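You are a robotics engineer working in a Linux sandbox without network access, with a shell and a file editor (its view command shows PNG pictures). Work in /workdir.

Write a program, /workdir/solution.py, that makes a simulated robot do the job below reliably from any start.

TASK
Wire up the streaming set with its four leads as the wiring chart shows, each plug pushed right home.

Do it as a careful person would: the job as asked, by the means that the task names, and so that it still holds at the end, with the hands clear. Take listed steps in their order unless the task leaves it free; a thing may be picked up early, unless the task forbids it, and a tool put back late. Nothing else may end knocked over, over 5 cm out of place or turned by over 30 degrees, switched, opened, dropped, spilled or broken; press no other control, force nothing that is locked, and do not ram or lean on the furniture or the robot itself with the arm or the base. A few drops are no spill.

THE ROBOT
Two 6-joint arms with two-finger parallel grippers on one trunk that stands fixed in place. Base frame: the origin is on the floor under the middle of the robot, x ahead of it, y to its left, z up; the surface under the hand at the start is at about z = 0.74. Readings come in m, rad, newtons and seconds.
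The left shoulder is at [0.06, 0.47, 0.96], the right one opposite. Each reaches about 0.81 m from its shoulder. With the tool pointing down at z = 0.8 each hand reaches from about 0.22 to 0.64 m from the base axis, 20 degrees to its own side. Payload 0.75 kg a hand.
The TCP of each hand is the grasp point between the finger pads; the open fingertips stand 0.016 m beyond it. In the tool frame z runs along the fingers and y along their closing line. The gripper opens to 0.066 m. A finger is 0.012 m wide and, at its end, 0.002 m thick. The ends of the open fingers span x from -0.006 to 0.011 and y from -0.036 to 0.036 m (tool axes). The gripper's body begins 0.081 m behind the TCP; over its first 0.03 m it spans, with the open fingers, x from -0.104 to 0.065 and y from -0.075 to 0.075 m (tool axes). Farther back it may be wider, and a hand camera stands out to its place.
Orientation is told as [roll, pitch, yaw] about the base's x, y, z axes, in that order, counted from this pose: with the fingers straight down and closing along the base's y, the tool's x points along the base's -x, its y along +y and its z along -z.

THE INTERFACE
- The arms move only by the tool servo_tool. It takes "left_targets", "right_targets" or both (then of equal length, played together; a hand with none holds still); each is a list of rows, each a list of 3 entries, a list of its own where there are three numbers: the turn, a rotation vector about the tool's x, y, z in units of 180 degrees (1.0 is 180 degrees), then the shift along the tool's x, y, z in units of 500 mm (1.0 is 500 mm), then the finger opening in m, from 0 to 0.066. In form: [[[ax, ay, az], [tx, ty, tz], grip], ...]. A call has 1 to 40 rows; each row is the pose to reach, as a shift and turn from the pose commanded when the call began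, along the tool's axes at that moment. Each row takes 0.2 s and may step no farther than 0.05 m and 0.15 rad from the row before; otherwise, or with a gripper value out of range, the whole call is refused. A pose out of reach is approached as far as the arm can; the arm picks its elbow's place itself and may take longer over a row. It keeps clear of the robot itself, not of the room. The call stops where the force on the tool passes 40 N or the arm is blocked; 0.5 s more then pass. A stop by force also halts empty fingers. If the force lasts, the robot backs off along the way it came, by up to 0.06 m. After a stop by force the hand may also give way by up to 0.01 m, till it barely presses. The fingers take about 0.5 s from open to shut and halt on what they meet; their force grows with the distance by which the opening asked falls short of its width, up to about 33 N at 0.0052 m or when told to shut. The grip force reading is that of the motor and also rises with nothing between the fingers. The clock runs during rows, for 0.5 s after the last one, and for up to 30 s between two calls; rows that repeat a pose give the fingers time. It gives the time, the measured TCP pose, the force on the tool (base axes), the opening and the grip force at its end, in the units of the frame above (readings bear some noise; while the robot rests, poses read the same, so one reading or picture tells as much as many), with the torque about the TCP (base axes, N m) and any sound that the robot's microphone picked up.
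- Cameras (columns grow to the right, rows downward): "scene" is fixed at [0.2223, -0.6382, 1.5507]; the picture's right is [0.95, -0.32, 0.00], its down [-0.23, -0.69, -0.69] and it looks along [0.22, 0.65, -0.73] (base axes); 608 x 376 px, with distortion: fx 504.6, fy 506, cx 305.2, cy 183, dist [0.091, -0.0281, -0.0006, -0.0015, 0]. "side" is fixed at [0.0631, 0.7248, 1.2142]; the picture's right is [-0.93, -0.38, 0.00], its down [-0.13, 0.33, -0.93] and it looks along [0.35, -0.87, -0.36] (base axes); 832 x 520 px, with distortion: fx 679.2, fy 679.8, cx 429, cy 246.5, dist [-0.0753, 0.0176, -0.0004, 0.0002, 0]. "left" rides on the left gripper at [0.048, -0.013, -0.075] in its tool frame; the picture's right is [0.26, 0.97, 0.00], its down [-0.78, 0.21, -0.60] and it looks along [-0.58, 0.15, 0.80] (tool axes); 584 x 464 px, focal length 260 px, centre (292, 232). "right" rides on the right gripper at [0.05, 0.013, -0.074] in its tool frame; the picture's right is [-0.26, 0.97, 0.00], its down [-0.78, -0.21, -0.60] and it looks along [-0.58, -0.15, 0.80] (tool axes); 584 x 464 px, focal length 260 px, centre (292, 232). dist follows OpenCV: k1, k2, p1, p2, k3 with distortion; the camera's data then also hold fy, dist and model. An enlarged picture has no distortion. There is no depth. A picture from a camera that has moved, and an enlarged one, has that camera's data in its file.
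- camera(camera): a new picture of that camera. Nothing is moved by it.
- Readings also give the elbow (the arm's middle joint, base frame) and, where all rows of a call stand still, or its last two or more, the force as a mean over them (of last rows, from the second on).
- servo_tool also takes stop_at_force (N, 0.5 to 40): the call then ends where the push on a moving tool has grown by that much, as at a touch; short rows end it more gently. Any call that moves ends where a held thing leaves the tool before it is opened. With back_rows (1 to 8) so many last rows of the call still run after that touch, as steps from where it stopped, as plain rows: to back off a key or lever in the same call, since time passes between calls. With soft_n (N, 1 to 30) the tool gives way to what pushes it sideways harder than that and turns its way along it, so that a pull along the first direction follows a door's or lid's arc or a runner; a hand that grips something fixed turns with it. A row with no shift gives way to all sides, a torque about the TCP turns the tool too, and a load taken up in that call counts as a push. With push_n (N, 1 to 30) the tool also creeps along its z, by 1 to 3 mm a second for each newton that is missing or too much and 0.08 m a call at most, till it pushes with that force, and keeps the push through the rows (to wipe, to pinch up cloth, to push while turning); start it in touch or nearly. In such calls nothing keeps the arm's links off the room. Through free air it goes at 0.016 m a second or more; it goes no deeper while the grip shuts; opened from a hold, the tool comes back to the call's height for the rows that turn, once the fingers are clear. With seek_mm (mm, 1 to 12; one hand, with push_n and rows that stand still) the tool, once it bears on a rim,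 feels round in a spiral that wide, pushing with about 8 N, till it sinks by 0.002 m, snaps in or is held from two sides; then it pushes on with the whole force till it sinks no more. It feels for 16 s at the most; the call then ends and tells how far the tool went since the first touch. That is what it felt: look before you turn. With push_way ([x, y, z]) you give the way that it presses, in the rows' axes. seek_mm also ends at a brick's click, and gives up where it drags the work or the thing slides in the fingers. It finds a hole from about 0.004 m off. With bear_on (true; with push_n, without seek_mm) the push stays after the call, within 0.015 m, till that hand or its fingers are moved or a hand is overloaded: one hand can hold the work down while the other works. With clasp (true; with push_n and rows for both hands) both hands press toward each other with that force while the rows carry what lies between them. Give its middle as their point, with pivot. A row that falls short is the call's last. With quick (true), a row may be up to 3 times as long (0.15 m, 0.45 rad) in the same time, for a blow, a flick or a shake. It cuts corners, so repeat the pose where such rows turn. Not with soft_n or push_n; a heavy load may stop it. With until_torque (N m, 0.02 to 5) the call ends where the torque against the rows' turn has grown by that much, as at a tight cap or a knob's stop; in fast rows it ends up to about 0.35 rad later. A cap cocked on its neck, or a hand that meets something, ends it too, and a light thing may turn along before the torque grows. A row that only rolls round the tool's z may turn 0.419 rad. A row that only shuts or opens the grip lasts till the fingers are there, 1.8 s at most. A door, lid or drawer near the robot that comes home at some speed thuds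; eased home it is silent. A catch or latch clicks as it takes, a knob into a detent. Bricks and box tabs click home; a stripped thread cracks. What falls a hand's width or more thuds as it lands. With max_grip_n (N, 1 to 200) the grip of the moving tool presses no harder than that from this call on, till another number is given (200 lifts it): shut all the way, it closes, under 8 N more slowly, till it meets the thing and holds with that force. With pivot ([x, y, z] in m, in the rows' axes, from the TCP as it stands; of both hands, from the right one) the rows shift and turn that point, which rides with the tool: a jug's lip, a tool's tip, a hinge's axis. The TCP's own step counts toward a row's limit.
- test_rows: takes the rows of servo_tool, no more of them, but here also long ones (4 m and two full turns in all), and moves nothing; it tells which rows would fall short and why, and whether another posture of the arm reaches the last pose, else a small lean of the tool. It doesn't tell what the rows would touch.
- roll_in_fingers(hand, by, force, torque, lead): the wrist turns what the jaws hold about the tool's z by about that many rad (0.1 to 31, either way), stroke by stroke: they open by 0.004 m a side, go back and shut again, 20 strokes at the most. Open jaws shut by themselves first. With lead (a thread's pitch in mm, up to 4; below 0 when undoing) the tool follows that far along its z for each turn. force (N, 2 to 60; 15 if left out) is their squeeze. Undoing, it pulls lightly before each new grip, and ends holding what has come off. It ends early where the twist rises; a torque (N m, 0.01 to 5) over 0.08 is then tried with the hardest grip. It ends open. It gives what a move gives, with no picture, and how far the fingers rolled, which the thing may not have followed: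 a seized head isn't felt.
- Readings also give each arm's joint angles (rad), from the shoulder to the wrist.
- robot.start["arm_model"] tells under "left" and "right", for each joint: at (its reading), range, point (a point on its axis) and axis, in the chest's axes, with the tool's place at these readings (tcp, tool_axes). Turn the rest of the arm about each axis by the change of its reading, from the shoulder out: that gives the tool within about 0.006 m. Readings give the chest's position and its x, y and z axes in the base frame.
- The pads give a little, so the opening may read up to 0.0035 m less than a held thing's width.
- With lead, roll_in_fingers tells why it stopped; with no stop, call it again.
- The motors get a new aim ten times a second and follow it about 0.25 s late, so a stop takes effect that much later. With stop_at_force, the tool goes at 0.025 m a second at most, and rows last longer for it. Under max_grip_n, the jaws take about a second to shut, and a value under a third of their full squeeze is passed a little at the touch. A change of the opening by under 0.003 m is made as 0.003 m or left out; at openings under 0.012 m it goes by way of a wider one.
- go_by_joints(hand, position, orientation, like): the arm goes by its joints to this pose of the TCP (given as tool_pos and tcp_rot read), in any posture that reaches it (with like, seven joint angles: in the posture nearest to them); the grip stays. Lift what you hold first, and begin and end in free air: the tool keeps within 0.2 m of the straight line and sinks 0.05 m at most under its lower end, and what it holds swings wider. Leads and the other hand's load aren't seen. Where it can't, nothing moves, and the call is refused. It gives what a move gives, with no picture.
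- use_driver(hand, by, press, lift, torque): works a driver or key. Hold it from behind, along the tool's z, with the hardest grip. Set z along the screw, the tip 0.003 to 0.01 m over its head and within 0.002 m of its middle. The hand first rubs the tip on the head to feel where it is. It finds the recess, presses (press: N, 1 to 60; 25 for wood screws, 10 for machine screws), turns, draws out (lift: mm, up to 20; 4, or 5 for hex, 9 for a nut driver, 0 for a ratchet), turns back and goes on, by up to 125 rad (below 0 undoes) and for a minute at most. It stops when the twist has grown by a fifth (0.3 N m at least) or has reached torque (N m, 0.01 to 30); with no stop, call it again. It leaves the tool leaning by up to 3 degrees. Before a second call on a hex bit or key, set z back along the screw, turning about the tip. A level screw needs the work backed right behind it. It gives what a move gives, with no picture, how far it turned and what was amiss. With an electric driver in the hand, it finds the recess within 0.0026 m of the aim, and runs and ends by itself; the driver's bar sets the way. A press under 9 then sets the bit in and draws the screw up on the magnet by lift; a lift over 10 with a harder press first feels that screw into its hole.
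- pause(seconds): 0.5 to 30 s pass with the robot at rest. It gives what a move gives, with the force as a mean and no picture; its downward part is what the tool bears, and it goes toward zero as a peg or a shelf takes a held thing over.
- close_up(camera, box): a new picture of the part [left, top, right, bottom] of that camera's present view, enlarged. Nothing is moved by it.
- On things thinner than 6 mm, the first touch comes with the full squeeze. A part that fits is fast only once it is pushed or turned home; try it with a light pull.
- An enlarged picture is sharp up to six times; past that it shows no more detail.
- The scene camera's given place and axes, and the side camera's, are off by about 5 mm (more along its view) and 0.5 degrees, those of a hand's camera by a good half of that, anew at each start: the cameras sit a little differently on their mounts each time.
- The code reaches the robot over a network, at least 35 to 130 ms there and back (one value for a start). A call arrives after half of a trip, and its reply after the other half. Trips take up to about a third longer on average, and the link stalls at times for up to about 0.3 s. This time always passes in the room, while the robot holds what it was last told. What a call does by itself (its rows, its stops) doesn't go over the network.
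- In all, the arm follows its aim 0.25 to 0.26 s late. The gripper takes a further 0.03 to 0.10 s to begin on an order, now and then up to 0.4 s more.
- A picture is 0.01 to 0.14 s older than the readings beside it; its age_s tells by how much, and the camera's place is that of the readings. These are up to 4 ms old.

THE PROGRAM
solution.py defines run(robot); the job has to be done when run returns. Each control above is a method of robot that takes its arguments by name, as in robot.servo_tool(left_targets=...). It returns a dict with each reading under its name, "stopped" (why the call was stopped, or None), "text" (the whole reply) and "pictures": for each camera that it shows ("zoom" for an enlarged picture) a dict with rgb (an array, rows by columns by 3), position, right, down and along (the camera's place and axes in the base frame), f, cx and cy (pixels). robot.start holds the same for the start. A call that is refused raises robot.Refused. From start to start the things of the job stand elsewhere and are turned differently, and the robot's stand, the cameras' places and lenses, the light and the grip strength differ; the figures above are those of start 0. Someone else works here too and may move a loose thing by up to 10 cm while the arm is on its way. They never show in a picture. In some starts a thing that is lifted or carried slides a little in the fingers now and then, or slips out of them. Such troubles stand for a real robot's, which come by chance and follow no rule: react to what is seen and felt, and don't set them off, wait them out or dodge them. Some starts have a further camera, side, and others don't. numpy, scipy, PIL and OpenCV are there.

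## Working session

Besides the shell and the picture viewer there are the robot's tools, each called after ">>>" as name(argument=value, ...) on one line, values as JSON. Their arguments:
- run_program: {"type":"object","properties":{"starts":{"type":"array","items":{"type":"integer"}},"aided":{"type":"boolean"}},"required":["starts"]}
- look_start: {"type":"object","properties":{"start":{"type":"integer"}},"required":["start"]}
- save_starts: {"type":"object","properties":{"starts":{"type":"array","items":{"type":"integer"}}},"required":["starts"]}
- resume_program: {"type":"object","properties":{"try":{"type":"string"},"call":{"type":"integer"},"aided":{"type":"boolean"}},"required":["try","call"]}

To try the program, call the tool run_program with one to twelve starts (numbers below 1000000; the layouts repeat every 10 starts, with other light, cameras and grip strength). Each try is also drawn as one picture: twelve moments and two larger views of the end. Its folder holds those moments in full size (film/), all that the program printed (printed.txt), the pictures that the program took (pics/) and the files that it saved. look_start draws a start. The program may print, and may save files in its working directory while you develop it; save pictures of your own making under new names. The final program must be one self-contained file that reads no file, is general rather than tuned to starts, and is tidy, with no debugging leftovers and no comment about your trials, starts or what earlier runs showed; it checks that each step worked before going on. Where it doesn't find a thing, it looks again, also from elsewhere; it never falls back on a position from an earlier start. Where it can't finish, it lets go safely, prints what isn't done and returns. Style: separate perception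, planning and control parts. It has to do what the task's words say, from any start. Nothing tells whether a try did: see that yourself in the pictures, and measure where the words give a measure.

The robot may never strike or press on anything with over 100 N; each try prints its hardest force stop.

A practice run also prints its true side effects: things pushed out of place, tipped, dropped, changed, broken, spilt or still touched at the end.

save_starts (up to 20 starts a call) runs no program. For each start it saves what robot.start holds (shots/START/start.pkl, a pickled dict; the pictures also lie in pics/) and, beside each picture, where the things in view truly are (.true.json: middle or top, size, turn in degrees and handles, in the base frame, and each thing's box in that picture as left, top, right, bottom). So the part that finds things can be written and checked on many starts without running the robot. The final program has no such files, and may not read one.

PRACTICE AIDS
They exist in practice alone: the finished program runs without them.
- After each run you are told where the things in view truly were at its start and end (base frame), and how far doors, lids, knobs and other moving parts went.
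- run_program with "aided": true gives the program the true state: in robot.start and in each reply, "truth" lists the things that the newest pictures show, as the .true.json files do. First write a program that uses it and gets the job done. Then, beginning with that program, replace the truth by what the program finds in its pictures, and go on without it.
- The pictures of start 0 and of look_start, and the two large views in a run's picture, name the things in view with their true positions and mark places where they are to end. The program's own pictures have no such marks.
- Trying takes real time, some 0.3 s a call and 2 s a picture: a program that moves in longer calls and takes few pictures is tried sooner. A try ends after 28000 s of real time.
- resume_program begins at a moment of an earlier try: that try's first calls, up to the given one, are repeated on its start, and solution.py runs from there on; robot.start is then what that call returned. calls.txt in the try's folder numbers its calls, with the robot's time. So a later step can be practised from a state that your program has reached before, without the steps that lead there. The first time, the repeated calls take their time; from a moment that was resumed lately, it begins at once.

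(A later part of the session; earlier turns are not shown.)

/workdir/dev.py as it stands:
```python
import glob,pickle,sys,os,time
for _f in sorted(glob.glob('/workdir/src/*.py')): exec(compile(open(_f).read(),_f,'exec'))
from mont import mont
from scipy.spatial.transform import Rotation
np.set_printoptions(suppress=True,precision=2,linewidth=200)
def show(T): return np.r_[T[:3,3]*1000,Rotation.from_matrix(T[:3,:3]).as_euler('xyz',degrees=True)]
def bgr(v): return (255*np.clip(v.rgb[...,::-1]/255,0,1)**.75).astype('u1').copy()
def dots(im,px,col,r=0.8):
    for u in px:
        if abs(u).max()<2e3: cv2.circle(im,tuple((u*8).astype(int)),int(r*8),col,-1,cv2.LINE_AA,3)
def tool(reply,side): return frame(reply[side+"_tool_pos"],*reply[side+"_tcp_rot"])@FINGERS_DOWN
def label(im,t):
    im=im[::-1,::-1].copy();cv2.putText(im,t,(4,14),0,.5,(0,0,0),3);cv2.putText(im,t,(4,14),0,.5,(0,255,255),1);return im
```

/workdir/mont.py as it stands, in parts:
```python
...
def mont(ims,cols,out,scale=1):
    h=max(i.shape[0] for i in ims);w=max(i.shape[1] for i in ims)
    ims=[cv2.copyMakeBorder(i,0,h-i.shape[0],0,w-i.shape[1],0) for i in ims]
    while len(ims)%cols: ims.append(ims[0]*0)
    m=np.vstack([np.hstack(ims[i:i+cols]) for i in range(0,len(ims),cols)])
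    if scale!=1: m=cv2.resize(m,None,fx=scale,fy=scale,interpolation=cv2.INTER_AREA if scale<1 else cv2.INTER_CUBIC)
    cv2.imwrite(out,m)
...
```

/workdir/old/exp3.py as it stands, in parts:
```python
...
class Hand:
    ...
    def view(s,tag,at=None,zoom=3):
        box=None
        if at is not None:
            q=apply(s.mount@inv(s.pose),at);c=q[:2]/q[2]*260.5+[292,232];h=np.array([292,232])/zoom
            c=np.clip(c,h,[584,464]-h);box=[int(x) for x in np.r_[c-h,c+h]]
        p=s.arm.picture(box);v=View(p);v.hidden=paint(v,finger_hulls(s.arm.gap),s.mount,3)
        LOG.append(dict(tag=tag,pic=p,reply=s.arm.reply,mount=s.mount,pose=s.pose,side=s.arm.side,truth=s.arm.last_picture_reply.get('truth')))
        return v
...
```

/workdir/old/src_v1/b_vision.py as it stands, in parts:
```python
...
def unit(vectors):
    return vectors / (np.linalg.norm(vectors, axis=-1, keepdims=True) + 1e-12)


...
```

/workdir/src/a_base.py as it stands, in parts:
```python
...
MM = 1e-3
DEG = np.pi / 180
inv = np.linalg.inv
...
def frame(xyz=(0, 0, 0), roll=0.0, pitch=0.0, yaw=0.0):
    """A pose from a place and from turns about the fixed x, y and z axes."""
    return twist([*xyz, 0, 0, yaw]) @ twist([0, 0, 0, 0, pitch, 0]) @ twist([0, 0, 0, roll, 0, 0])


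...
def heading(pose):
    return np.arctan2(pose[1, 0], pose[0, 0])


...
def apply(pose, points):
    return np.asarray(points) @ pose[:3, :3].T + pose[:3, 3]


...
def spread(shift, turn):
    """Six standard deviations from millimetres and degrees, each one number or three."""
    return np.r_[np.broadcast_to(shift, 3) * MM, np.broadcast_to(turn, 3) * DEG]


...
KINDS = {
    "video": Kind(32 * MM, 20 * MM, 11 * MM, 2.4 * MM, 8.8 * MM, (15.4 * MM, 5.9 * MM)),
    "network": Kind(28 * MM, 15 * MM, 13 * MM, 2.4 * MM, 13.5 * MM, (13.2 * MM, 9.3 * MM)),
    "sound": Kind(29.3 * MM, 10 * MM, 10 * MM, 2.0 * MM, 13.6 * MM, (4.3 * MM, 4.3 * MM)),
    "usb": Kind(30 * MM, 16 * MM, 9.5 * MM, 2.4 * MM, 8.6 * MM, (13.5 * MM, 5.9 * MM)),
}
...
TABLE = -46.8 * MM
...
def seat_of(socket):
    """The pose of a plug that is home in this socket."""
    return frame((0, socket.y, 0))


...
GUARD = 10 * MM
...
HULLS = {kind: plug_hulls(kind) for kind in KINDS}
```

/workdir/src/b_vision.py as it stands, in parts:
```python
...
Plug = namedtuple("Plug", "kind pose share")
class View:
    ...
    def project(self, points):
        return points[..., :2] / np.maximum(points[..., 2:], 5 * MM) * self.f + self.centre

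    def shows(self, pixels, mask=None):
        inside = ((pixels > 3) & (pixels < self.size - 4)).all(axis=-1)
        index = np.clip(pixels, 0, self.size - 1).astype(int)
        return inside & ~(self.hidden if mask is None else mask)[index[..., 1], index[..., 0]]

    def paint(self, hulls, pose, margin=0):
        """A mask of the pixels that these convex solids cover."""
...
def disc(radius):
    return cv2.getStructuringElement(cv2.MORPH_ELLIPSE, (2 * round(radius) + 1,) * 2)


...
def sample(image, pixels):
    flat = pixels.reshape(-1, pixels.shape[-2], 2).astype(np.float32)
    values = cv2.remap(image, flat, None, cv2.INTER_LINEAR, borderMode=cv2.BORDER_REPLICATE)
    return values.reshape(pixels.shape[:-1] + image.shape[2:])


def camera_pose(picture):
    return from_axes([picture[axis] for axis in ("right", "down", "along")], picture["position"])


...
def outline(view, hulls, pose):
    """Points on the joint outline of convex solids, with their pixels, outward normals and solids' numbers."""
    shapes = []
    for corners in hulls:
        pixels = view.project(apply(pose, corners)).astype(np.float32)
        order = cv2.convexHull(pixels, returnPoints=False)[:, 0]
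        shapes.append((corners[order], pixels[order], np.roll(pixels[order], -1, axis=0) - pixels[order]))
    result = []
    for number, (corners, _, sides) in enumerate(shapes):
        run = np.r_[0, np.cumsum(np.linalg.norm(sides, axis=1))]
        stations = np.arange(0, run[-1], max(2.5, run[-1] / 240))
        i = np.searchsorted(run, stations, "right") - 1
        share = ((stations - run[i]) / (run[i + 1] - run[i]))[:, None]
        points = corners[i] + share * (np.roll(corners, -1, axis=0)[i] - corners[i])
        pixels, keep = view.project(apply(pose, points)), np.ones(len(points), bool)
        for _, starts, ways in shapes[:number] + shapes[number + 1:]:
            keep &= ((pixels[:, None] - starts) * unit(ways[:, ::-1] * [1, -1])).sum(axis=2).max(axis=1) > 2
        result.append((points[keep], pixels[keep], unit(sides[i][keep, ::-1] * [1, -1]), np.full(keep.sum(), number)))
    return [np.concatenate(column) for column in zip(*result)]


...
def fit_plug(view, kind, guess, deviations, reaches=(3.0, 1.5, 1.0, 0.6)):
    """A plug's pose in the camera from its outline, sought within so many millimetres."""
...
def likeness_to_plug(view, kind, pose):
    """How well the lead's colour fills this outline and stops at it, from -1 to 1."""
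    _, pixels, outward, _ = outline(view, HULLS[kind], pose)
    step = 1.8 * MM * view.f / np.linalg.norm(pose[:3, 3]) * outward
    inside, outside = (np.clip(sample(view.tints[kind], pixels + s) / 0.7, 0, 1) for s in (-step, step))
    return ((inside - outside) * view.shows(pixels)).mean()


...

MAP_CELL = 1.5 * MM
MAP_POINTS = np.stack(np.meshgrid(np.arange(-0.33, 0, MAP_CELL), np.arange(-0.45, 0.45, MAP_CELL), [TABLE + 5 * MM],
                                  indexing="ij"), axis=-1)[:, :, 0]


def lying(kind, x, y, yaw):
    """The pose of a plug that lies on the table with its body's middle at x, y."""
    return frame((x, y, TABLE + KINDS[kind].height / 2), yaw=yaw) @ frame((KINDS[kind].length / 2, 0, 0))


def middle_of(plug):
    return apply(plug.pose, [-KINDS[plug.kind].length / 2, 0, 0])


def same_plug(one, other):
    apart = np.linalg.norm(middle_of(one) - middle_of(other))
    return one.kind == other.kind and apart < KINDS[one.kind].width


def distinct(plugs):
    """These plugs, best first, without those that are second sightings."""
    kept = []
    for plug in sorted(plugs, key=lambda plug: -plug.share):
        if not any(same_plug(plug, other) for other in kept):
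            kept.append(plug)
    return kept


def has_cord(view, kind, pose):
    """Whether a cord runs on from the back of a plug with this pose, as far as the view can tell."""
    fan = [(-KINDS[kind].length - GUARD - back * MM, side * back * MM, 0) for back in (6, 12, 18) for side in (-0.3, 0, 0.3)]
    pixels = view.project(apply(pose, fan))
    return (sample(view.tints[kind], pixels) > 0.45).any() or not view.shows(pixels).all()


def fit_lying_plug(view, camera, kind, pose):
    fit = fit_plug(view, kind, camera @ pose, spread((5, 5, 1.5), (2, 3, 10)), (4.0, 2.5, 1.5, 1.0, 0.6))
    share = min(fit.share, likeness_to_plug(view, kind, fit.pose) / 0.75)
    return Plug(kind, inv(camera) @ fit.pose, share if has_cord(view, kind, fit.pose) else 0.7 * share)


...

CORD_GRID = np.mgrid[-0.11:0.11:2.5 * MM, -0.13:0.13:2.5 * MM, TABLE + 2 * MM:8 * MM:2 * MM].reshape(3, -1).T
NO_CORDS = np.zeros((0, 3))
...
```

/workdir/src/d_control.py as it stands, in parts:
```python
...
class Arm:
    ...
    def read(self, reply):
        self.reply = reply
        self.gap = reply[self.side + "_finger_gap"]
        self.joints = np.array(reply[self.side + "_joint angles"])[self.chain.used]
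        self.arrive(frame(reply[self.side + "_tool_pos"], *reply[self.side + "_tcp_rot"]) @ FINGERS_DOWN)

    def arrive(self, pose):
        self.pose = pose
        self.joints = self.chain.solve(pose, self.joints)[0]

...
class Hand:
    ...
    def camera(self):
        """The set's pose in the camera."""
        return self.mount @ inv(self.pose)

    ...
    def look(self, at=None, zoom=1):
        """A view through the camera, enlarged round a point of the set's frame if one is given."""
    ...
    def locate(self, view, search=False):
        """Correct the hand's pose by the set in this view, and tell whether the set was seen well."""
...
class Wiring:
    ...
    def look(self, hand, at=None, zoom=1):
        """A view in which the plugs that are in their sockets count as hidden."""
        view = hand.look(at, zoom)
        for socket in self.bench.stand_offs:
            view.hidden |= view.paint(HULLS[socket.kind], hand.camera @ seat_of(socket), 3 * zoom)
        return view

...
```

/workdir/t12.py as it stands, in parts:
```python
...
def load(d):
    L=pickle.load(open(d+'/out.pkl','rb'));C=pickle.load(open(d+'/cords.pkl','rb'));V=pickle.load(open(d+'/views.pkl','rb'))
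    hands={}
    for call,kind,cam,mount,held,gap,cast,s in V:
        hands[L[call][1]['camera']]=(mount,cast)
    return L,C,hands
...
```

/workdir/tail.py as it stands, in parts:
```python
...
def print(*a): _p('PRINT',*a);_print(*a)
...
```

```bash
cd /workdir; python - <<'E'
import re
p='src/b_vision.py';s=open(p).read()
a=s.index('MAP_CELL = 1.5 * MM');b=s.index('CORD_GRID =')
new='''MAP_CELL = 1.5 * MM
MAP_POINTS = np.moveaxis(np.mgrid[-0.33:0:MAP_CELL, -0.45:0.45:MAP_CELL, 0:1], 0, -1)[:, :, 0] + (0, 0, TABLE + 5 * MM)
AT_REST = spread((5, 5, 1.5), (2, 3, 10))
ANYHOW = spread(8, (3, 12, 10))


def posed(kind, middle, yaw, pitch=0.0):
    """The pose of a plug from its body's middle."""
    return frame(middle, pitch=pitch, yaw=yaw) @ frame((KINDS[kind].length / 2, 0, 0))


def lying(kind, x, y, yaw):
    return posed(kind, (x, y, TABLE + KINDS[kind].height / 2), yaw)


def middle_of(plug):
    return apply(plug.pose, [-KINDS[plug.kind].length / 2, 0, 0])


def settled(plug):
    """The plug as lying flat on the table, unless it is clearly propped up."""
    x, y, z = middle_of(plug)
    propped = z - KINDS[plug.kind].height / 2 > TABLE + 3 * MM
    return plug if propped else plug._replace(pose=lying(plug.kind, x, y, heading(plug.pose)))


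def same_plug(one, other, camera=None):
    """Whether two sightings are of one plug. For those of one camera, the distance from it does not count."""
    apart = middle_of(one) - middle_of(other)
    if camera is not None:
        apart = np.cross(apart, unit(middle_of(one) - inv(camera)[:3, 3]))
    return one.kind == other.kind and np.linalg.norm(apart) < KINDS[one.kind].width


def distinct(plugs, camera=None):
    """These plugs, best first, without those that are second sightings."""
    kept = []
    for plug in sorted(plugs, key=lambda plug: -plug.share):
        if not any(same_plug(plug, other, camera) for other in kept):
            kept.append(plug)
    return kept


def has_cord(view, kind, pose):
    """Whether a cord runs on from the back of a plug with this pose, as far as the view can tell."""
    fan = [(-back * MM, side * back * MM, 0) for back in (6, 12, 18) for side in (-0.3, 0, 0.3)]
    pixels = view.project(apply(pose @ frame((-KINDS[kind].length - GUARD, 0, 0)), fan))
    return (sample(view.tints[kind], pixels) > 0.45).any() or not view.shows(pixels).all()


def in_full_view(view, camera, plug):
    ends = np.outer(np.linspace(-2 * MM, -KINDS[plug.kind].length - GUARD, 5), [1, 0, 0])
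    return view.shows(view.project(apply(camera @ plug.pose, ends))).all()


def fit_loose_plug(view, camera, kind, pose, deviations):
    fit = fit_plug(view, kind, camera @ pose, deviations, (4.0, 2.5, 1.5, 1.0, 0.6))
    share = min(fit.share, likeness_to_plug(view, kind, fit.pose) / 0.75)
    return settled(Plug(kind, inv(camera) @ fit.pose, share if has_cord(view, kind, fit.pose) else 0.7 * share))


def coloured_patches(view, camera):
    """Rough plugs at the places of the table that are hidden by a lead's colour, more widely than by a cord."""
    pixels = view.project(apply(camera, MAP_POINTS))
    shown = view.shows(pixels)
    for kind, size in KINDS.items():
        mask = ((sample(view.tints[kind], pixels) > 0.45) & shown).astype(np.uint8)
        mask = cv2.morphologyEx(mask, cv2.MORPH_OPEN, disc(0.3 * size.width / MAP_CELL))
        count, labels = cv2.connectedComponents(mask)
        for cells in (MAP_POINTS[labels == label] for label in range(1, count)):
            if 0.25 < len(cells) * MAP_CELL ** 2 / (size.length * size.width) < 5:
                yield Plug(kind, lying(kind, *cells.mean(axis=0)[:2], 0), 0)


def fit_patch(view, camera, patch):
    """The plug that makes this patch. It lies there, or is propped up somewhere along the line of sight."""
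    def best(poses, deviations):
        poses = [pose @ frame((along * MM, 0, 0)) for pose in poses for along in (-5, 0, 5)]
        poses.sort(key=lambda pose: -likeness_to_plug(view, patch.kind, camera @ pose))
        plugs = [fit_loose_plug(view, camera, patch.kind, pose, deviations) for pose in poses[:5]]
        return max(plugs, key=lambda plug: plug.share)

    middle = middle_of(patch)
    flat = best([posed(patch.kind, middle, yaw) for yaw in np.arange(0, 360, 15) * DEG], AT_REST)
    if not 0.2 < flat.share < 0.85:
        return flat
    sight = inv(camera)[:3, 3] - middle
    tilts = itertools.product((10, 20, 30, 40), (-12, 0, 12, 168, 180, 192), (-40, -20, 0, 20))
    propped = best([posed(patch.kind, middle + sight / sight[2] * rise * MM, heading(flat.pose) + yaw * DEG, pitch * DEG)
                    for rise, yaw, pitch in tilts], ANYHOW)
    return propped if propped.share > max(flat.share + 0.1, 0.8) else flat


def find_plugs(view, camera, known):
    """The loose plugs in this view, best first; camera is the set's pose in the camera."""
    plugs = [fit_loose_plug(view, camera, old.kind, old.pose, AT_REST)
             for old in known if in_full_view(view, camera, old)]
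    for patch in coloured_patches(view, camera):
        if not any(plug.share > 0.85 and same_plug(plug, patch, camera) for plug in plugs):
            plugs.append(fit_patch(view, camera, patch))
    return distinct((plug for plug in plugs if plug.share > 0.55 and in_full_view(view, camera, plug)), camera)


'''
s=s[:a]+new+s[b:]
open(p,'w').write(s)
E
cat > replay.py <<'E'
from dev import *
import io
class U(pickle.Unpickler):
    def persistent_load(s,n): return None if n=='robot' else globals()[n]
def opened(run):
    d=glob.glob(f'runs/{run}*')[0];return pickle.load(open(d+'/out.pkl','rb')),pickle.load(open(d+'/snaps.pkl','rb'))
def sight(L,S,i):
    """view, camera and wiring for the picture of call i, from the snapshot before it"""
    w=U(io.BytesIO(S[max(k for k in S if k<i)])).load();side=L[i][1]['camera'];h=w.hands[side=='right']
    j=max(k for k in range(i) if side+'_joint angles' in L[k][2]);h.arm.read(L[j][2])
    p=list(L[i][2]['pictures'].values())[0];p={**p,'rgb':cv2.imdecode(p['rgb'],1)}
    h.arm.picture=lambda box=None:(h.arm.arrive(camera_pose(p)@h.arm.mount),p)[1]
    v=w.look(h)
    if L[i][0]=='camera': h.locate(v)
    return v,h.camera,w
def pl(ps): return ' '.join(f"{p.kind[0]}({middle_of(p)[0]*1e3:.0f},{middle_of(p)[1]*1e3:.0f},{middle_of(p)[2]*1e3:.0f};{show(p.pose)[4]:.0f},{heading(p.pose)/DEG:.0f}|{p.share:.2f})" for p in ps)
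if __name__=='__main__':
    L,S=opened(sys.argv[1])
    for i in range(int(sys.argv[2]),int(sys.argv[3])+1):
        if L[i][0]=='camera':
            v,c,w=sight(L,S,i);t=time.time();print(i,L[i][1]['camera'],inv(c)[:3,3]*1e3,pl(find_plugs(v,c,[])),f'{time.time()-t:.1f}s')
E
python replay.py 022_start126 306 500
```

```text
311 right [-174.44 -164.51  238.23] n(-94,5,-40;0,-25|0.98) 0.2s
313 right [-172.89  -13.15  234.15] n(-92,4,-40;0,-26|0.89) 0.2s
316 left [-174.57  203.1   232.39] v(-90,242,-41;0,11|1.00) n(-94,3,-40;0,-23|0.95) 0.2s
318 left [-176.86   53.18  234.1 ] v(-91,243,-41;0,10|1.00) n(-94,4,-40;0,-24|0.95) 0.1s
320 left [-247.83    3.83  234.88] n(-94,4,-40;0,-22|0.71) 0.2s
322 left [-246.09  123.6   237.61] v(-91,242,-41;0,11|1.00) 0.2s
324 left [-245.14  303.6   237.84]  0.1s
327 right [-243.4  -264.9   234.43]  0.0s
329 right [-242.33  -83.39  238.22] s(-24,-184,-42;0,-27|0.73) 0.2s
331 right [-242.83   35.28  235.53] n(-94,4,-40;0,-23|0.96) 0.2s
333 right [-199.94   35.55  123.55] n(-93,4,-40;0,-23|0.98) 0.1s
335 right [-201.84  -44.95  122.37] n(-93,5,-40;0,-23|1.00) 0.1s
337 right [-201.9  -123.35  123.34]  0.4s
339 right [-202.3  -243.4   123.73]  0.2s
342 left [-202.07  285.16  118.23] v(-90,242,-41;0,11|1.00) 0.1s
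344 left [-204.72  164.92  118.11] v(-90,242,-41;0,11|1.00) 0.1s
346 left [-204.59   83.55  118.63] v(-90,243,-41;0,11|1.00) n(-93,3,-40;0,-23|0.80) 0.6s
348 left [-202.37    3.08  118.73] n(-93,4,-40;0,-23|0.98) 0.3s
350 left [-324.86   56.23  235.6 ] n(-93,4,-40;0,-21|0.91) u(-201,362,-2;-1,174|0.82) 0.2s
352 left [-326.3   204.79  237.51] v(-91,242,-41;0,11|1.00) 0.1s
355 right [-321.26 -164.45  231.55]  0.2s
357 right [-321.65  -12.81  238.29] n(-93,4,-40;0,-18|0.73) 0.2s
359 right [-151.34   35.99  197.91] n(-94,4,-40;0,-23|0.91) 0.4s
361 right [-153.84  -85.12  196.99] n(-94,5,-40;0,-23|1.00) s(-31,-191,-42;0,-31|0.59) 0.2s
363 right [-152.24 -303.45  197.93]  0.2s
366 left [-155.93  344.44  195.2 ] v(-90,241,-41;0,11|1.00) 0.3s
368 left [-155.91  121.52  192.92] v(-91,242,-41;0,11|1.00) n(-94,3,-40;0,-23|1.00) 0.1s
370 left [-156.46    2.25  194.78] v(-91,243,-41;0,10|1.00) n(-94,4,-40;0,-23|0.95) 0.3s
373 right [-120.19   28.63  129.84] n(-94,4,-40;0,-23|0.95) 0.1s
375 right [-190.01   54.13   69.83] n(-92,3,-40;0,-23|1.00) 0.1s
384 right [-126.74 -118.98   63.42]  0.4s
413 right [-130.56 -122.3   104.04]  0.2s
416 right [-173.79 -165.49  239.76] s(-36,-163,-42;0,-15|0.88) 0.1s
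418 right [ -63.23 -143.86  135.57]  0.2s
420 right [-174.99 -163.89  238.03] s(-30,-164,-42;0,-16|0.86) 0.1s
422 right [-173.07  -14.49  235.81]  0.0s
425 left [-176.48  204.95  232.63] v(-88,244,-41;0,21|1.00) 0.2s
427 left [-174.37   52.91  232.12] v(-89,244,-41;0,21|1.00) s(-48,-166,-10;-37,-18|0.87) 0.3s
429 left [-247.72    1.54  235.59]  0.1s
431 left [-246.37  126.48  236.34] v(-89,244,-41;0,21|1.00) 0.2s
433 left [-246.47  303.85  238.43]  0.2s
436 right [-243.69 -265.66  234.93]  0.0s
438 right [-241.01  -84.46  237.23] s(-28,-173,-42;0,161|0.88) 0.1s
441 left [-115.63  222.06  133.57] v(-88,244,-41;0,21|0.97) 0.3s
443 left [-184.02  190.45   71.5 ] v(-88,244,-41;0,21|1.00) 0.4s
452 left [-124.81   27.6    54.94]  0.5s
474 left [-130.6    26.07  101.76]  0.2s
477 left [-177.25   53.47  236.24]  0.2s
479 left [-176.32  205.32  237.47]  0.2s
482 right [-172.68 -164.11  232.55] s(-37,-163,-42;0,-16|0.88) 0.1s
484 right [ -66.33 -142.42  137.86] s(-49,-165,-14;-36,-20|0.93) 0.2s
486 right [-173.61 -164.07  238.88] s(-36,-163,-42;0,-15|0.88) 0.1s
488 right [ -64.74 -142.89  135.54] s(-50,-165,-14;-37,-20|0.95) 0.2s
490 right [-174.23 -165.8   239.39] s(-47,-164,-11;-1,-15|1.00) 0.2s
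492 right [ -56.71 -143.08  136.8 ]  0.2s
494 right [-176.   -165.1   237.46] s(-31,-164,-42;0,-16|0.89) 0.1s
496 right [ -57.65 -143.9   137.32]  0.2s
498 right [-174.48 -163.47  238.06] s(-33,-164,-42;0,-16|0.90) 0.1s
500 right [ -60.51 -142.59  137.19]  0.2s
```

```bash
cd /workdir; cat > t13.py <<'E'
from replay import *
L,S=opened(sys.argv[1]);ims=[]
truth=posed('sound',np.array([-49,-165,-14])*MM,-20*DEG,-36*DEG)
for i in map(int,sys.argv[2:]):
    v,c,w=sight(L,S,i);im=bgr(v);im[v.hidden]//=2
    for p in coloured_patches(v,c):
        q=fit_patch(v,c,p);print(i,pl([p]),pl([q]),in_full_view(v,c,q))
        dots(im,outline(v,HULLS[q.kind],c@q.pose)[1],(255,0,255),.5)
    q=fit_loose_plug(v,c,'sound',truth,ANYHOW);print('   from truth',pl([q]),in_full_view(v,c,q))
    u=v.project(apply(c,middle_of(q))).astype(int);x0,y0=max(u[0]-70,0),max(u[1]-70,0)
    ims.append(label(cv2.resize(im[y0:y0+140,x0:x0+140],(420,420),interpolation=cv2.INTER_CUBIC),str(i)))
mont(ims,4,'v/a.png',.9)
E
python t13.py 022_start126 311 337 339 350 363 418 492 438
```

```text
311 n(-94,6,-40;0,0|0.00) n(-94,5,-40;0,-25|0.98) True
311 s(-33,-171,-42;0,0|0.00) s(-31,-172,-42;0,-25|0.60) False
   from truth s(-43,-172,-11;-37,-31|0.78) False
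337 n(-91,6,-40;0,0|0.00) n(-93,5,-40;0,-24|0.77) False
337 s(-11,-184,-42;0,0|0.00) s(-7,-184,-42;0,158|0.63) False
   from truth s(-49,-165,-14;-36,-20|0.00) True
339 s(-15,-141,-42;0,0|0.00) s(-11,-143,-42;0,-14|0.60) False
   from truth s(-49,-165,-14;-36,-20|-0.06) False
350 n(-92,3,-40;0,0|0.00) n(-93,4,-40;0,-21|0.91) True
350 u(-173,414,-42;0,0|0.00) u(-201,362,-2;-1,174|0.82) True
   from truth s(-49,-165,-14;-36,-20|0.00) False
363 s(-35,-140,-42;0,0|0.00) s(-31,-140,-42;0,-9|0.59) False
   from truth s(-49,-165,-14;-36,-20|-0.05) False
418 s(-47,-169,-42;0,0|0.00) s(-50,-165,-14;-37,-20|0.94) False
   from truth s(-50,-165,-14;-36,-20|0.95) False
492 s(-47,-169,-42;0,0|0.00) s(-50,-164,-14;-39,-19|0.90) False
   from truth s(-50,-164,-13;-40,-19|0.92) False
438 s(-24,-174,-42;0,0|0.00) s(-28,-173,-42;0,161|0.88) True
   from truth s(-46,-166,-12;-36,-21|0.86) True
```

View /workdir/v/a.png

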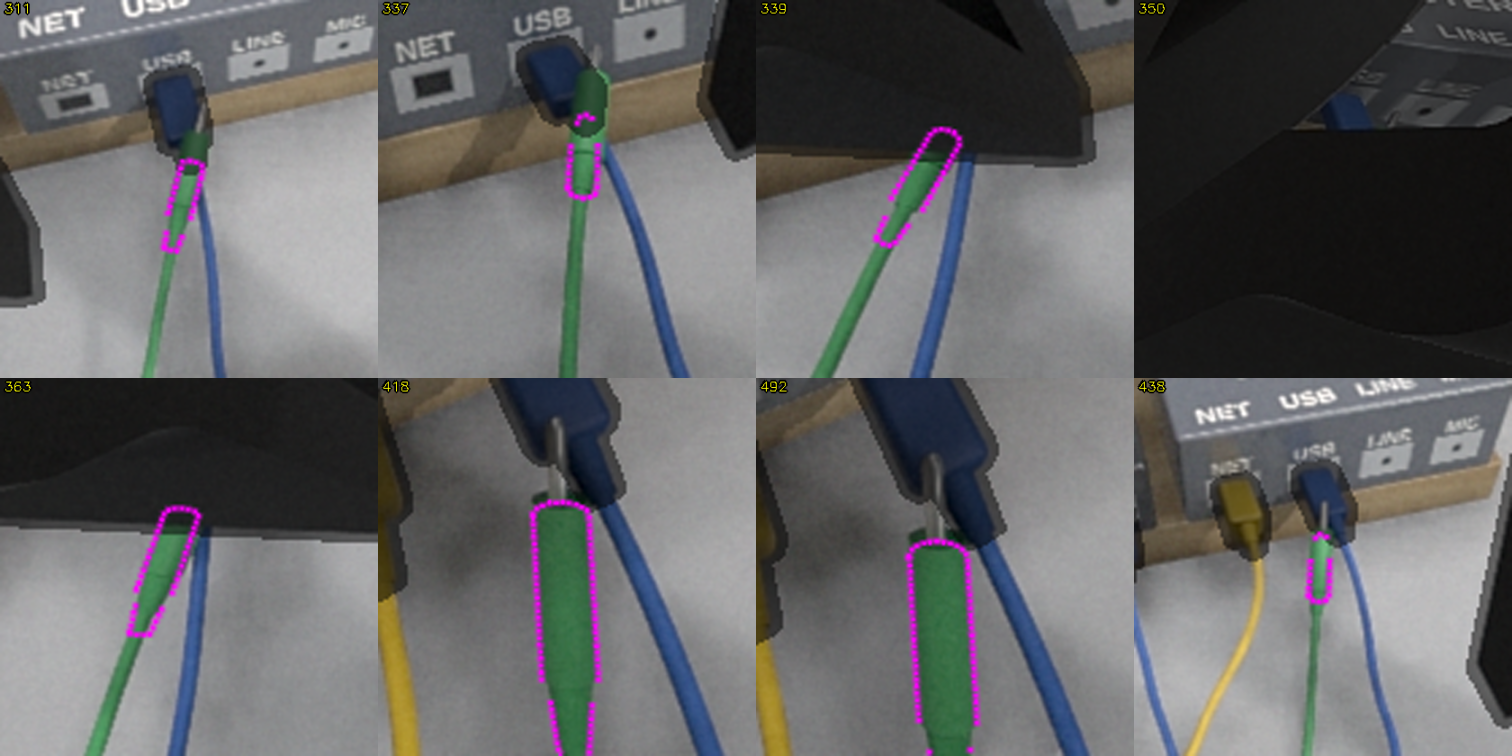

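```bash
cd /workdir; python - <<'E'
p='src/b_vision.py';s=open(p).read()
s=s.replace('''MAP_POINTS = np.moveaxis(np.mgrid[-0.33:0:MAP_CELL, -0.45:0.45:MAP_CELL, 0:1], 0, -1)[:, :, 0] + (0, 0, TABLE + 5 * MM)
''','''MAP_POINTS = np.dstack(np.broadcast_arrays(*np.ogrid[-0.33:0.03:MAP_CELL, -0.45:0.45:MAP_CELL], TABLE + 5 * MM))
''')
s=s.replace('''def in_full_view(view, camera, plug):
    ends = np.outer(np.linspace(-2 * MM, -KINDS[plug.kind].length - GUARD, 5), [1, 0, 0])
    return view.shows(view.project(apply(camera @ plug.pose, ends))).all()
''','''def in_full_view(view, camera, plug):
    axis = np.outer(np.linspace(-MM, -KINDS[plug.kind].length - GUARD / 2, 6), [1, 0, 0])
    return view.shows(view.project(apply(camera @ plug.pose, axis))).all()
''')
s=s.replace('''    if not 0.2 < flat.share < 0.85:
        return flat
''','''    if flat.share > 0.9:
        return flat
''')
s=s.replace('''    return propped if propped.share > max(flat.share + 0.1, 0.8) else flat
''','''    return propped if propped.share > max(flat.share + 0.08, 0.85) else flat
''')
s=s.replace('''    return distinct((plug for plug in plugs if plug.share > 0.55 and in_full_view(view, camera, plug)), camera)
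''','''    likely = (plug for plug in plugs if plug.share > 0.55 and middle_of(plug)[0] < 0)
    return distinct((plug for plug in likely if in_full_view(view, camera, plug)), camera)
''')
open(p,'w').write(s)
p='src/d_control.py';s=open(p).read()
s=s.replace('''            view.hidden |= view.paint(HULLS[socket.kind], hand.camera @ seat_of(socket), 3 * zoom)
''','''            seated = view.paint(HULLS[socket.kind], hand.camera @ seat_of(socket), 3 * zoom)
            view.hidden |= seated & ~view.foreign[socket.kind]
''')
open(p,'w').write(s)
E
python replay.py 022_start126 306 500 | grep -E 's\(|u\(|[1-9]\.[0-9]s'
cat > t14.py <<'E'
from replay import *
# all propped or far-out finds in pictures of recorded runs
for d in sorted(glob.glob(f'runs/{sys.argv[1]}*')):
    L,S=opened(d[5:]);n=0;t=time.time();first=sorted(S)[2]
    for i in range(first+1,len(L)):
        if L[i][0]=='camera':
            v,c,w=sight(L,S,i);side=L[i][1]['camera']
            if w.hands[side=='right'].arm.gap<0.05: continue
            ps=find_plugs(v,c,[]);n+=1
            odd=[p for p in ps if middle_of(p)[2]>-0.039 or not -0.29<middle_of(p)[1]<0.285 or middle_of(p)[0]>-0.03 or p.share<0.65]
            if odd: print(d[5:],i,pl(odd))
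    print(d[5:],n,f'{time.time()-t:.0f}s')
E
(python t14.py 023_start13[0-4] > /tmp/a.txt &  python t14.py 023_start13[5-9] > /tmp/b.txt; wait); cat /tmp/a.txt /tmp/b.txt
```

```text
311 right [-174.44 -164.51  238.23] n(-94,5,-40;0,-25|0.98) s(-44,-175,1;-20,-27|0.93) 0.3s
329 right [-242.33  -83.39  238.22] s(-41,-177,-1;-3,-27|0.95) 0.2s
337 right [-201.9  -123.35  123.34] s(-39,-177,-1;-38,-30|0.88) 0.4s
023_start130 56 u(-12,-177,-2;0,1|1.00)
023_start130 99 s(-19,-214,-2;0,-1|0.86)
023_start130 265 v(-14,41,-1;-0,0|0.98)
023_start130 303 v(-13,160,-2;0,-0|1.00)
023_start130 360 u(-11,-77,-4;-4,1|0.96)
023_start130 42 14s
023_start131 55 s(-16,-38,-1;-10,2|0.89)
023_start131 89 u(-14,-76,-2;-2,-0|1.00)
023_start131 126 u(-12,-176,-3;-4,0|1.00)
023_start131 204 s(-9,-215,-7;-12,1|0.87)
023_start131 245 n(-10,-136,-3;-3,0|1.00)
023_start131 284 v(-15,40,-1;-1,-0|0.99)
023_start131 322 v(-13,160,-4;-4,-1|1.00)
023_start131 32 9s
023_start132 55 s(-11,-39,-4;-9,3|0.87)
023_start132 309 v(-13,160,-2;-0,-2|1.00)
023_start132 44 12s
023_start133 57 s(-15,-38,-1;-7,3|0.87)
023_start133 93 u(-12,-177,-1;2,1|1.00)
023_start133 136 s(-14,-214,-6;-6,-0|0.93)
023_start133 204 n(-11,-136,-1;-0,1|0.96)
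023_start133 241 u(-12,-77,-2;0,2|0.92)
023_start133 281 n(-12,110,-2;-1,-0|1.00)
023_start133 317 v(-14,41,-1;1,-0|0.97)
023_start133 33 10s
023_start134 62 s(-15,-39,-5;-8,1|0.87)
023_start134 120 u(-12,-177,-2;-1,0|1.00)
023_start134 164 s(-18,-214,-2;-1,-0|0.95) u(-22,-150,-42;0,-16|0.89)
023_start134 184 u(-22,-150,-42;0,-16|0.92)
023_start134 187 u(-22,-151,-42;0,-16|0.98)
023_start134 189 u(-22,-151,-42;0,-16|0.97)
023_start134 191 u(-22,-151,-42;0,-16|1.00)
023_start134 240 u(-12,-77,-2;-0,0|0.98)
023_start134 282 n(-10,-137,-2;-2,1|0.98)
023_start134 356 v(-15,40,-1;-1,1|0.96)
023_start134 393 v(-13,159,-2;-2,0|1.00)
023_start134 39 11s
023_start135 92 u(-11,-77,-3;-3,0|0.95)
023_start135 136 s(-10,-215,-5;-6,1|0.89)
023_start135 174 u(-12,-177,-2;1,0|1.00)
023_start135 218 n(-11,-137,-2;-1,-0|0.94)
023_start135 301 v(-15,40,-1;-1,180|0.86)
023_start135 306 u(-148,425,-42;0,165|0.55)
023_start135 339 v(-13,160,-2;-0,-1|1.00)
023_start135 34 10s
023_start136 247 n(-11,-136,-2;-1,-0|1.00)
023_start136 290 n(-12,109,-1;1,0|1.00)
023_start136 327 v(-14,41,-2;-2,-1|0.94)
023_start136 332 u(-179,429,-42;0,172|0.73)
023_start136 366 v(-13,160,-2;-0,-1|1.00)
023_start136 33 9s
023_start137 58 s(-11,-39,-3;-3,2|0.86)
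023_start137 95 u(-11,-177,-3;-1,0|0.98)
023_start137 137 s(-16,-214,-5;-8,-0|0.92)
023_start137 202 u(-11,-77,-3;-2,0|0.98)
023_start137 290 n(-8,110,-5;-8,-1|0.95)
023_start137 328 v(-14,41,-1;-0,-1|0.97)
023_start137 365 v(-12,160,-3;0,-1|1.00)
023_start137 33 9s
023_start138 54 u(-12,-77,-2;-2,1|0.97)
023_start138 92 u(-12,-177,-1;2,1|0.96)
023_start138 134 s(-15,-214,-7;-10,0|0.92)
023_start138 164 v(-69,164,-41;0,7|0.64) v(-70,222,-41;0,3|0.55)
023_start138 250 n(-12,-136,-1;-0,-0|0.96)
023_start138 329 v(-15,41,0;2,0|0.97)
023_start138 369 v(-14,159,-1;3,0|1.00)
023_start138 35 10s
023_start139 59 s(-18,-38,-0;1,-0|0.96)
023_start139 226 u(-12,-77,-2;-1,0|0.98)
023_start139 269 n(-9,-137,-4;-4,1|0.98)
023_start139 392 n(-13,109,-1;1,1|1.00)
023_start139 38 11sTraceback (most recent call last):
  File "/workdir/replay.py", line 21, in <module>
    v,c,w=sight(L,S,i);t=time.time();print(i,L[i][1]['camera'],inv(c)[:3,3]*1e3,pl(find_plugs(v,c,[])),f'{time.time()-t:.1f}s')
                                                                                   ~~~~~~~~~~^^^^^^^^
  File "/workdir/src/b_vision.py", line 369, in find_plugs
    plugs.append(fit_patch(view, camera, patch))
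                 ~~~~~~~~~^^^^^^^^^^^^^^^^^^^^^
  File "/workdir/src/b_vision.py", line 358, in fit_patch
    propped = best([posed(patch.kind, middle + sight / sight[2] * rise * MM, heading(flat.pose) + yaw * DEG, pitch * DEG)
                    for rise, yaw, pitch in tilts], ANYHOW)
  File "/workdir/src/b_vision.py", line 348, in best
    poses.sort(key=lambda pose: -likeness_to_plug(view, patch.kind, camera @ pose))
    ~~~~~~~~~~^^^^^^^^^^^^^^^^^^^^^^^^^^^^^^^^^^^^^^^^^^^^^^^^^^^^^^^^^^^^^^^^^^^^^
  File "/workdir/src/b_vision.py", line 348, in <lambda>
    poses.sort(key=lambda pose: -likeness_to_plug(view, patch.kind, camera @ pose))
                                 ~~~~~~~~~~~~~~~~^^^^^^^^^^^^^^^^^^^^^^^^^^^^^^^^^
  File "/workdir/src/b_vision.py", line 240, in likeness_to_plug
    inside, outside = (np.clip(sample(view.tints[kind], pixels + s) / 0.7, 0, 1) for s in (-step, step))
    ^^^^^^^^^^^^^^^
  File "/workdir/src/b_vision.py", line 240, in <genexpr>
    inside, outside = (np.clip(sample(view.tints[kind], pixels + s) / 0.7, 0, 1) for s in (-step, step))
                               ~~~~~~^^^^^^^^^^^^^^^^^^^^^^^^^^^^^^
  File "/workdir/src/b_vision.py", line 58, in sample
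    flat = pixels.reshape(-1, pixels.shape[-2], 2).astype(np.float32)
           ~~~~~~~~~~~~~~^^^^^^^^^^^^^^^^^^^^^^^^^
ValueError: cannot reshape array of size 0 into shape (0,2)
```

```bash
cd /workdir; python - <<'E'
p='src/b_vision.py';s=open(p).read()
s=s.replace('''            keep &= ((pixels[:, None] - starts) * unit(ways[:, ::-1] * [1, -1])).sum(axis=2).max(axis=1) > 2
''','''            keep[1:] &= ((pixels[1:, None] - starts) * unit(ways[:, ::-1] * [1, -1])).sum(axis=2).max(axis=1) > 2
''')
s=s.replace('''    return ((inside - outside) * view.shows(pixels)).mean()
''','''    return ((inside - outside) * view.shows(pixels)).sum() / max(len(pixels), 16)
''')
open(p,'w').write(s)
E
python - <<'E'
import os;os.chdir('/workdir')
import sys;sys.path.insert(0,'.')
from dev import *
E
sed -n 70,92p src/b_vision.py
```

```text
    level = rgb.mean(axis=1, keepdims=True) + 1e-3
    return np.median((rgb / level)[(level[:, 0] > 50) & (level[:, 0] < 235)], axis=0)


def outline(view, hulls, pose):
    """Points on the joint outline of convex solids, with their pixels, outward normals and solids' numbers."""
    shapes = []
    for corners in hulls:
        pixels = view.project(apply(pose, corners)).astype(np.float32)
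        order = cv2.convexHull(pixels, returnPoints=False)[:, 0]
        shapes.append((corners[order], pixels[order], np.roll(pixels[order], -1, axis=0) - pixels[order]))
    result = []
    for number, (corners, _, sides) in enumerate(shapes):
        run = np.r_[0, np.cumsum(np.linalg.norm(sides, axis=1))]
        stations = np.arange(0, run[-1], max(2.5, run[-1] / 240))
        i = np.searchsorted(run, stations, "right") - 1
        share = ((stations - run[i]) / (run[i + 1] - run[i]))[:, None]
        points = corners[i] + share * (np.roll(corners, -1, axis=0)[i] - corners[i])
        pixels, keep = view.project(apply(pose, points)), np.ones(len(points), bool)
        for _, starts, ways in shapes[:number] + shapes[number + 1:]:
            keep[1:] &= ((pixels[1:, None] - starts) * unit(ways[:, ::-1] * [1, -1])).sum(axis=2).max(axis=1) > 2
        result.append((points[keep], pixels[keep], unit(sides[i][keep, ::-1] * [1, -1]), np.full(keep.sum(), number)))
    return [np.concatenate(column) for column in zip(*result)]
```

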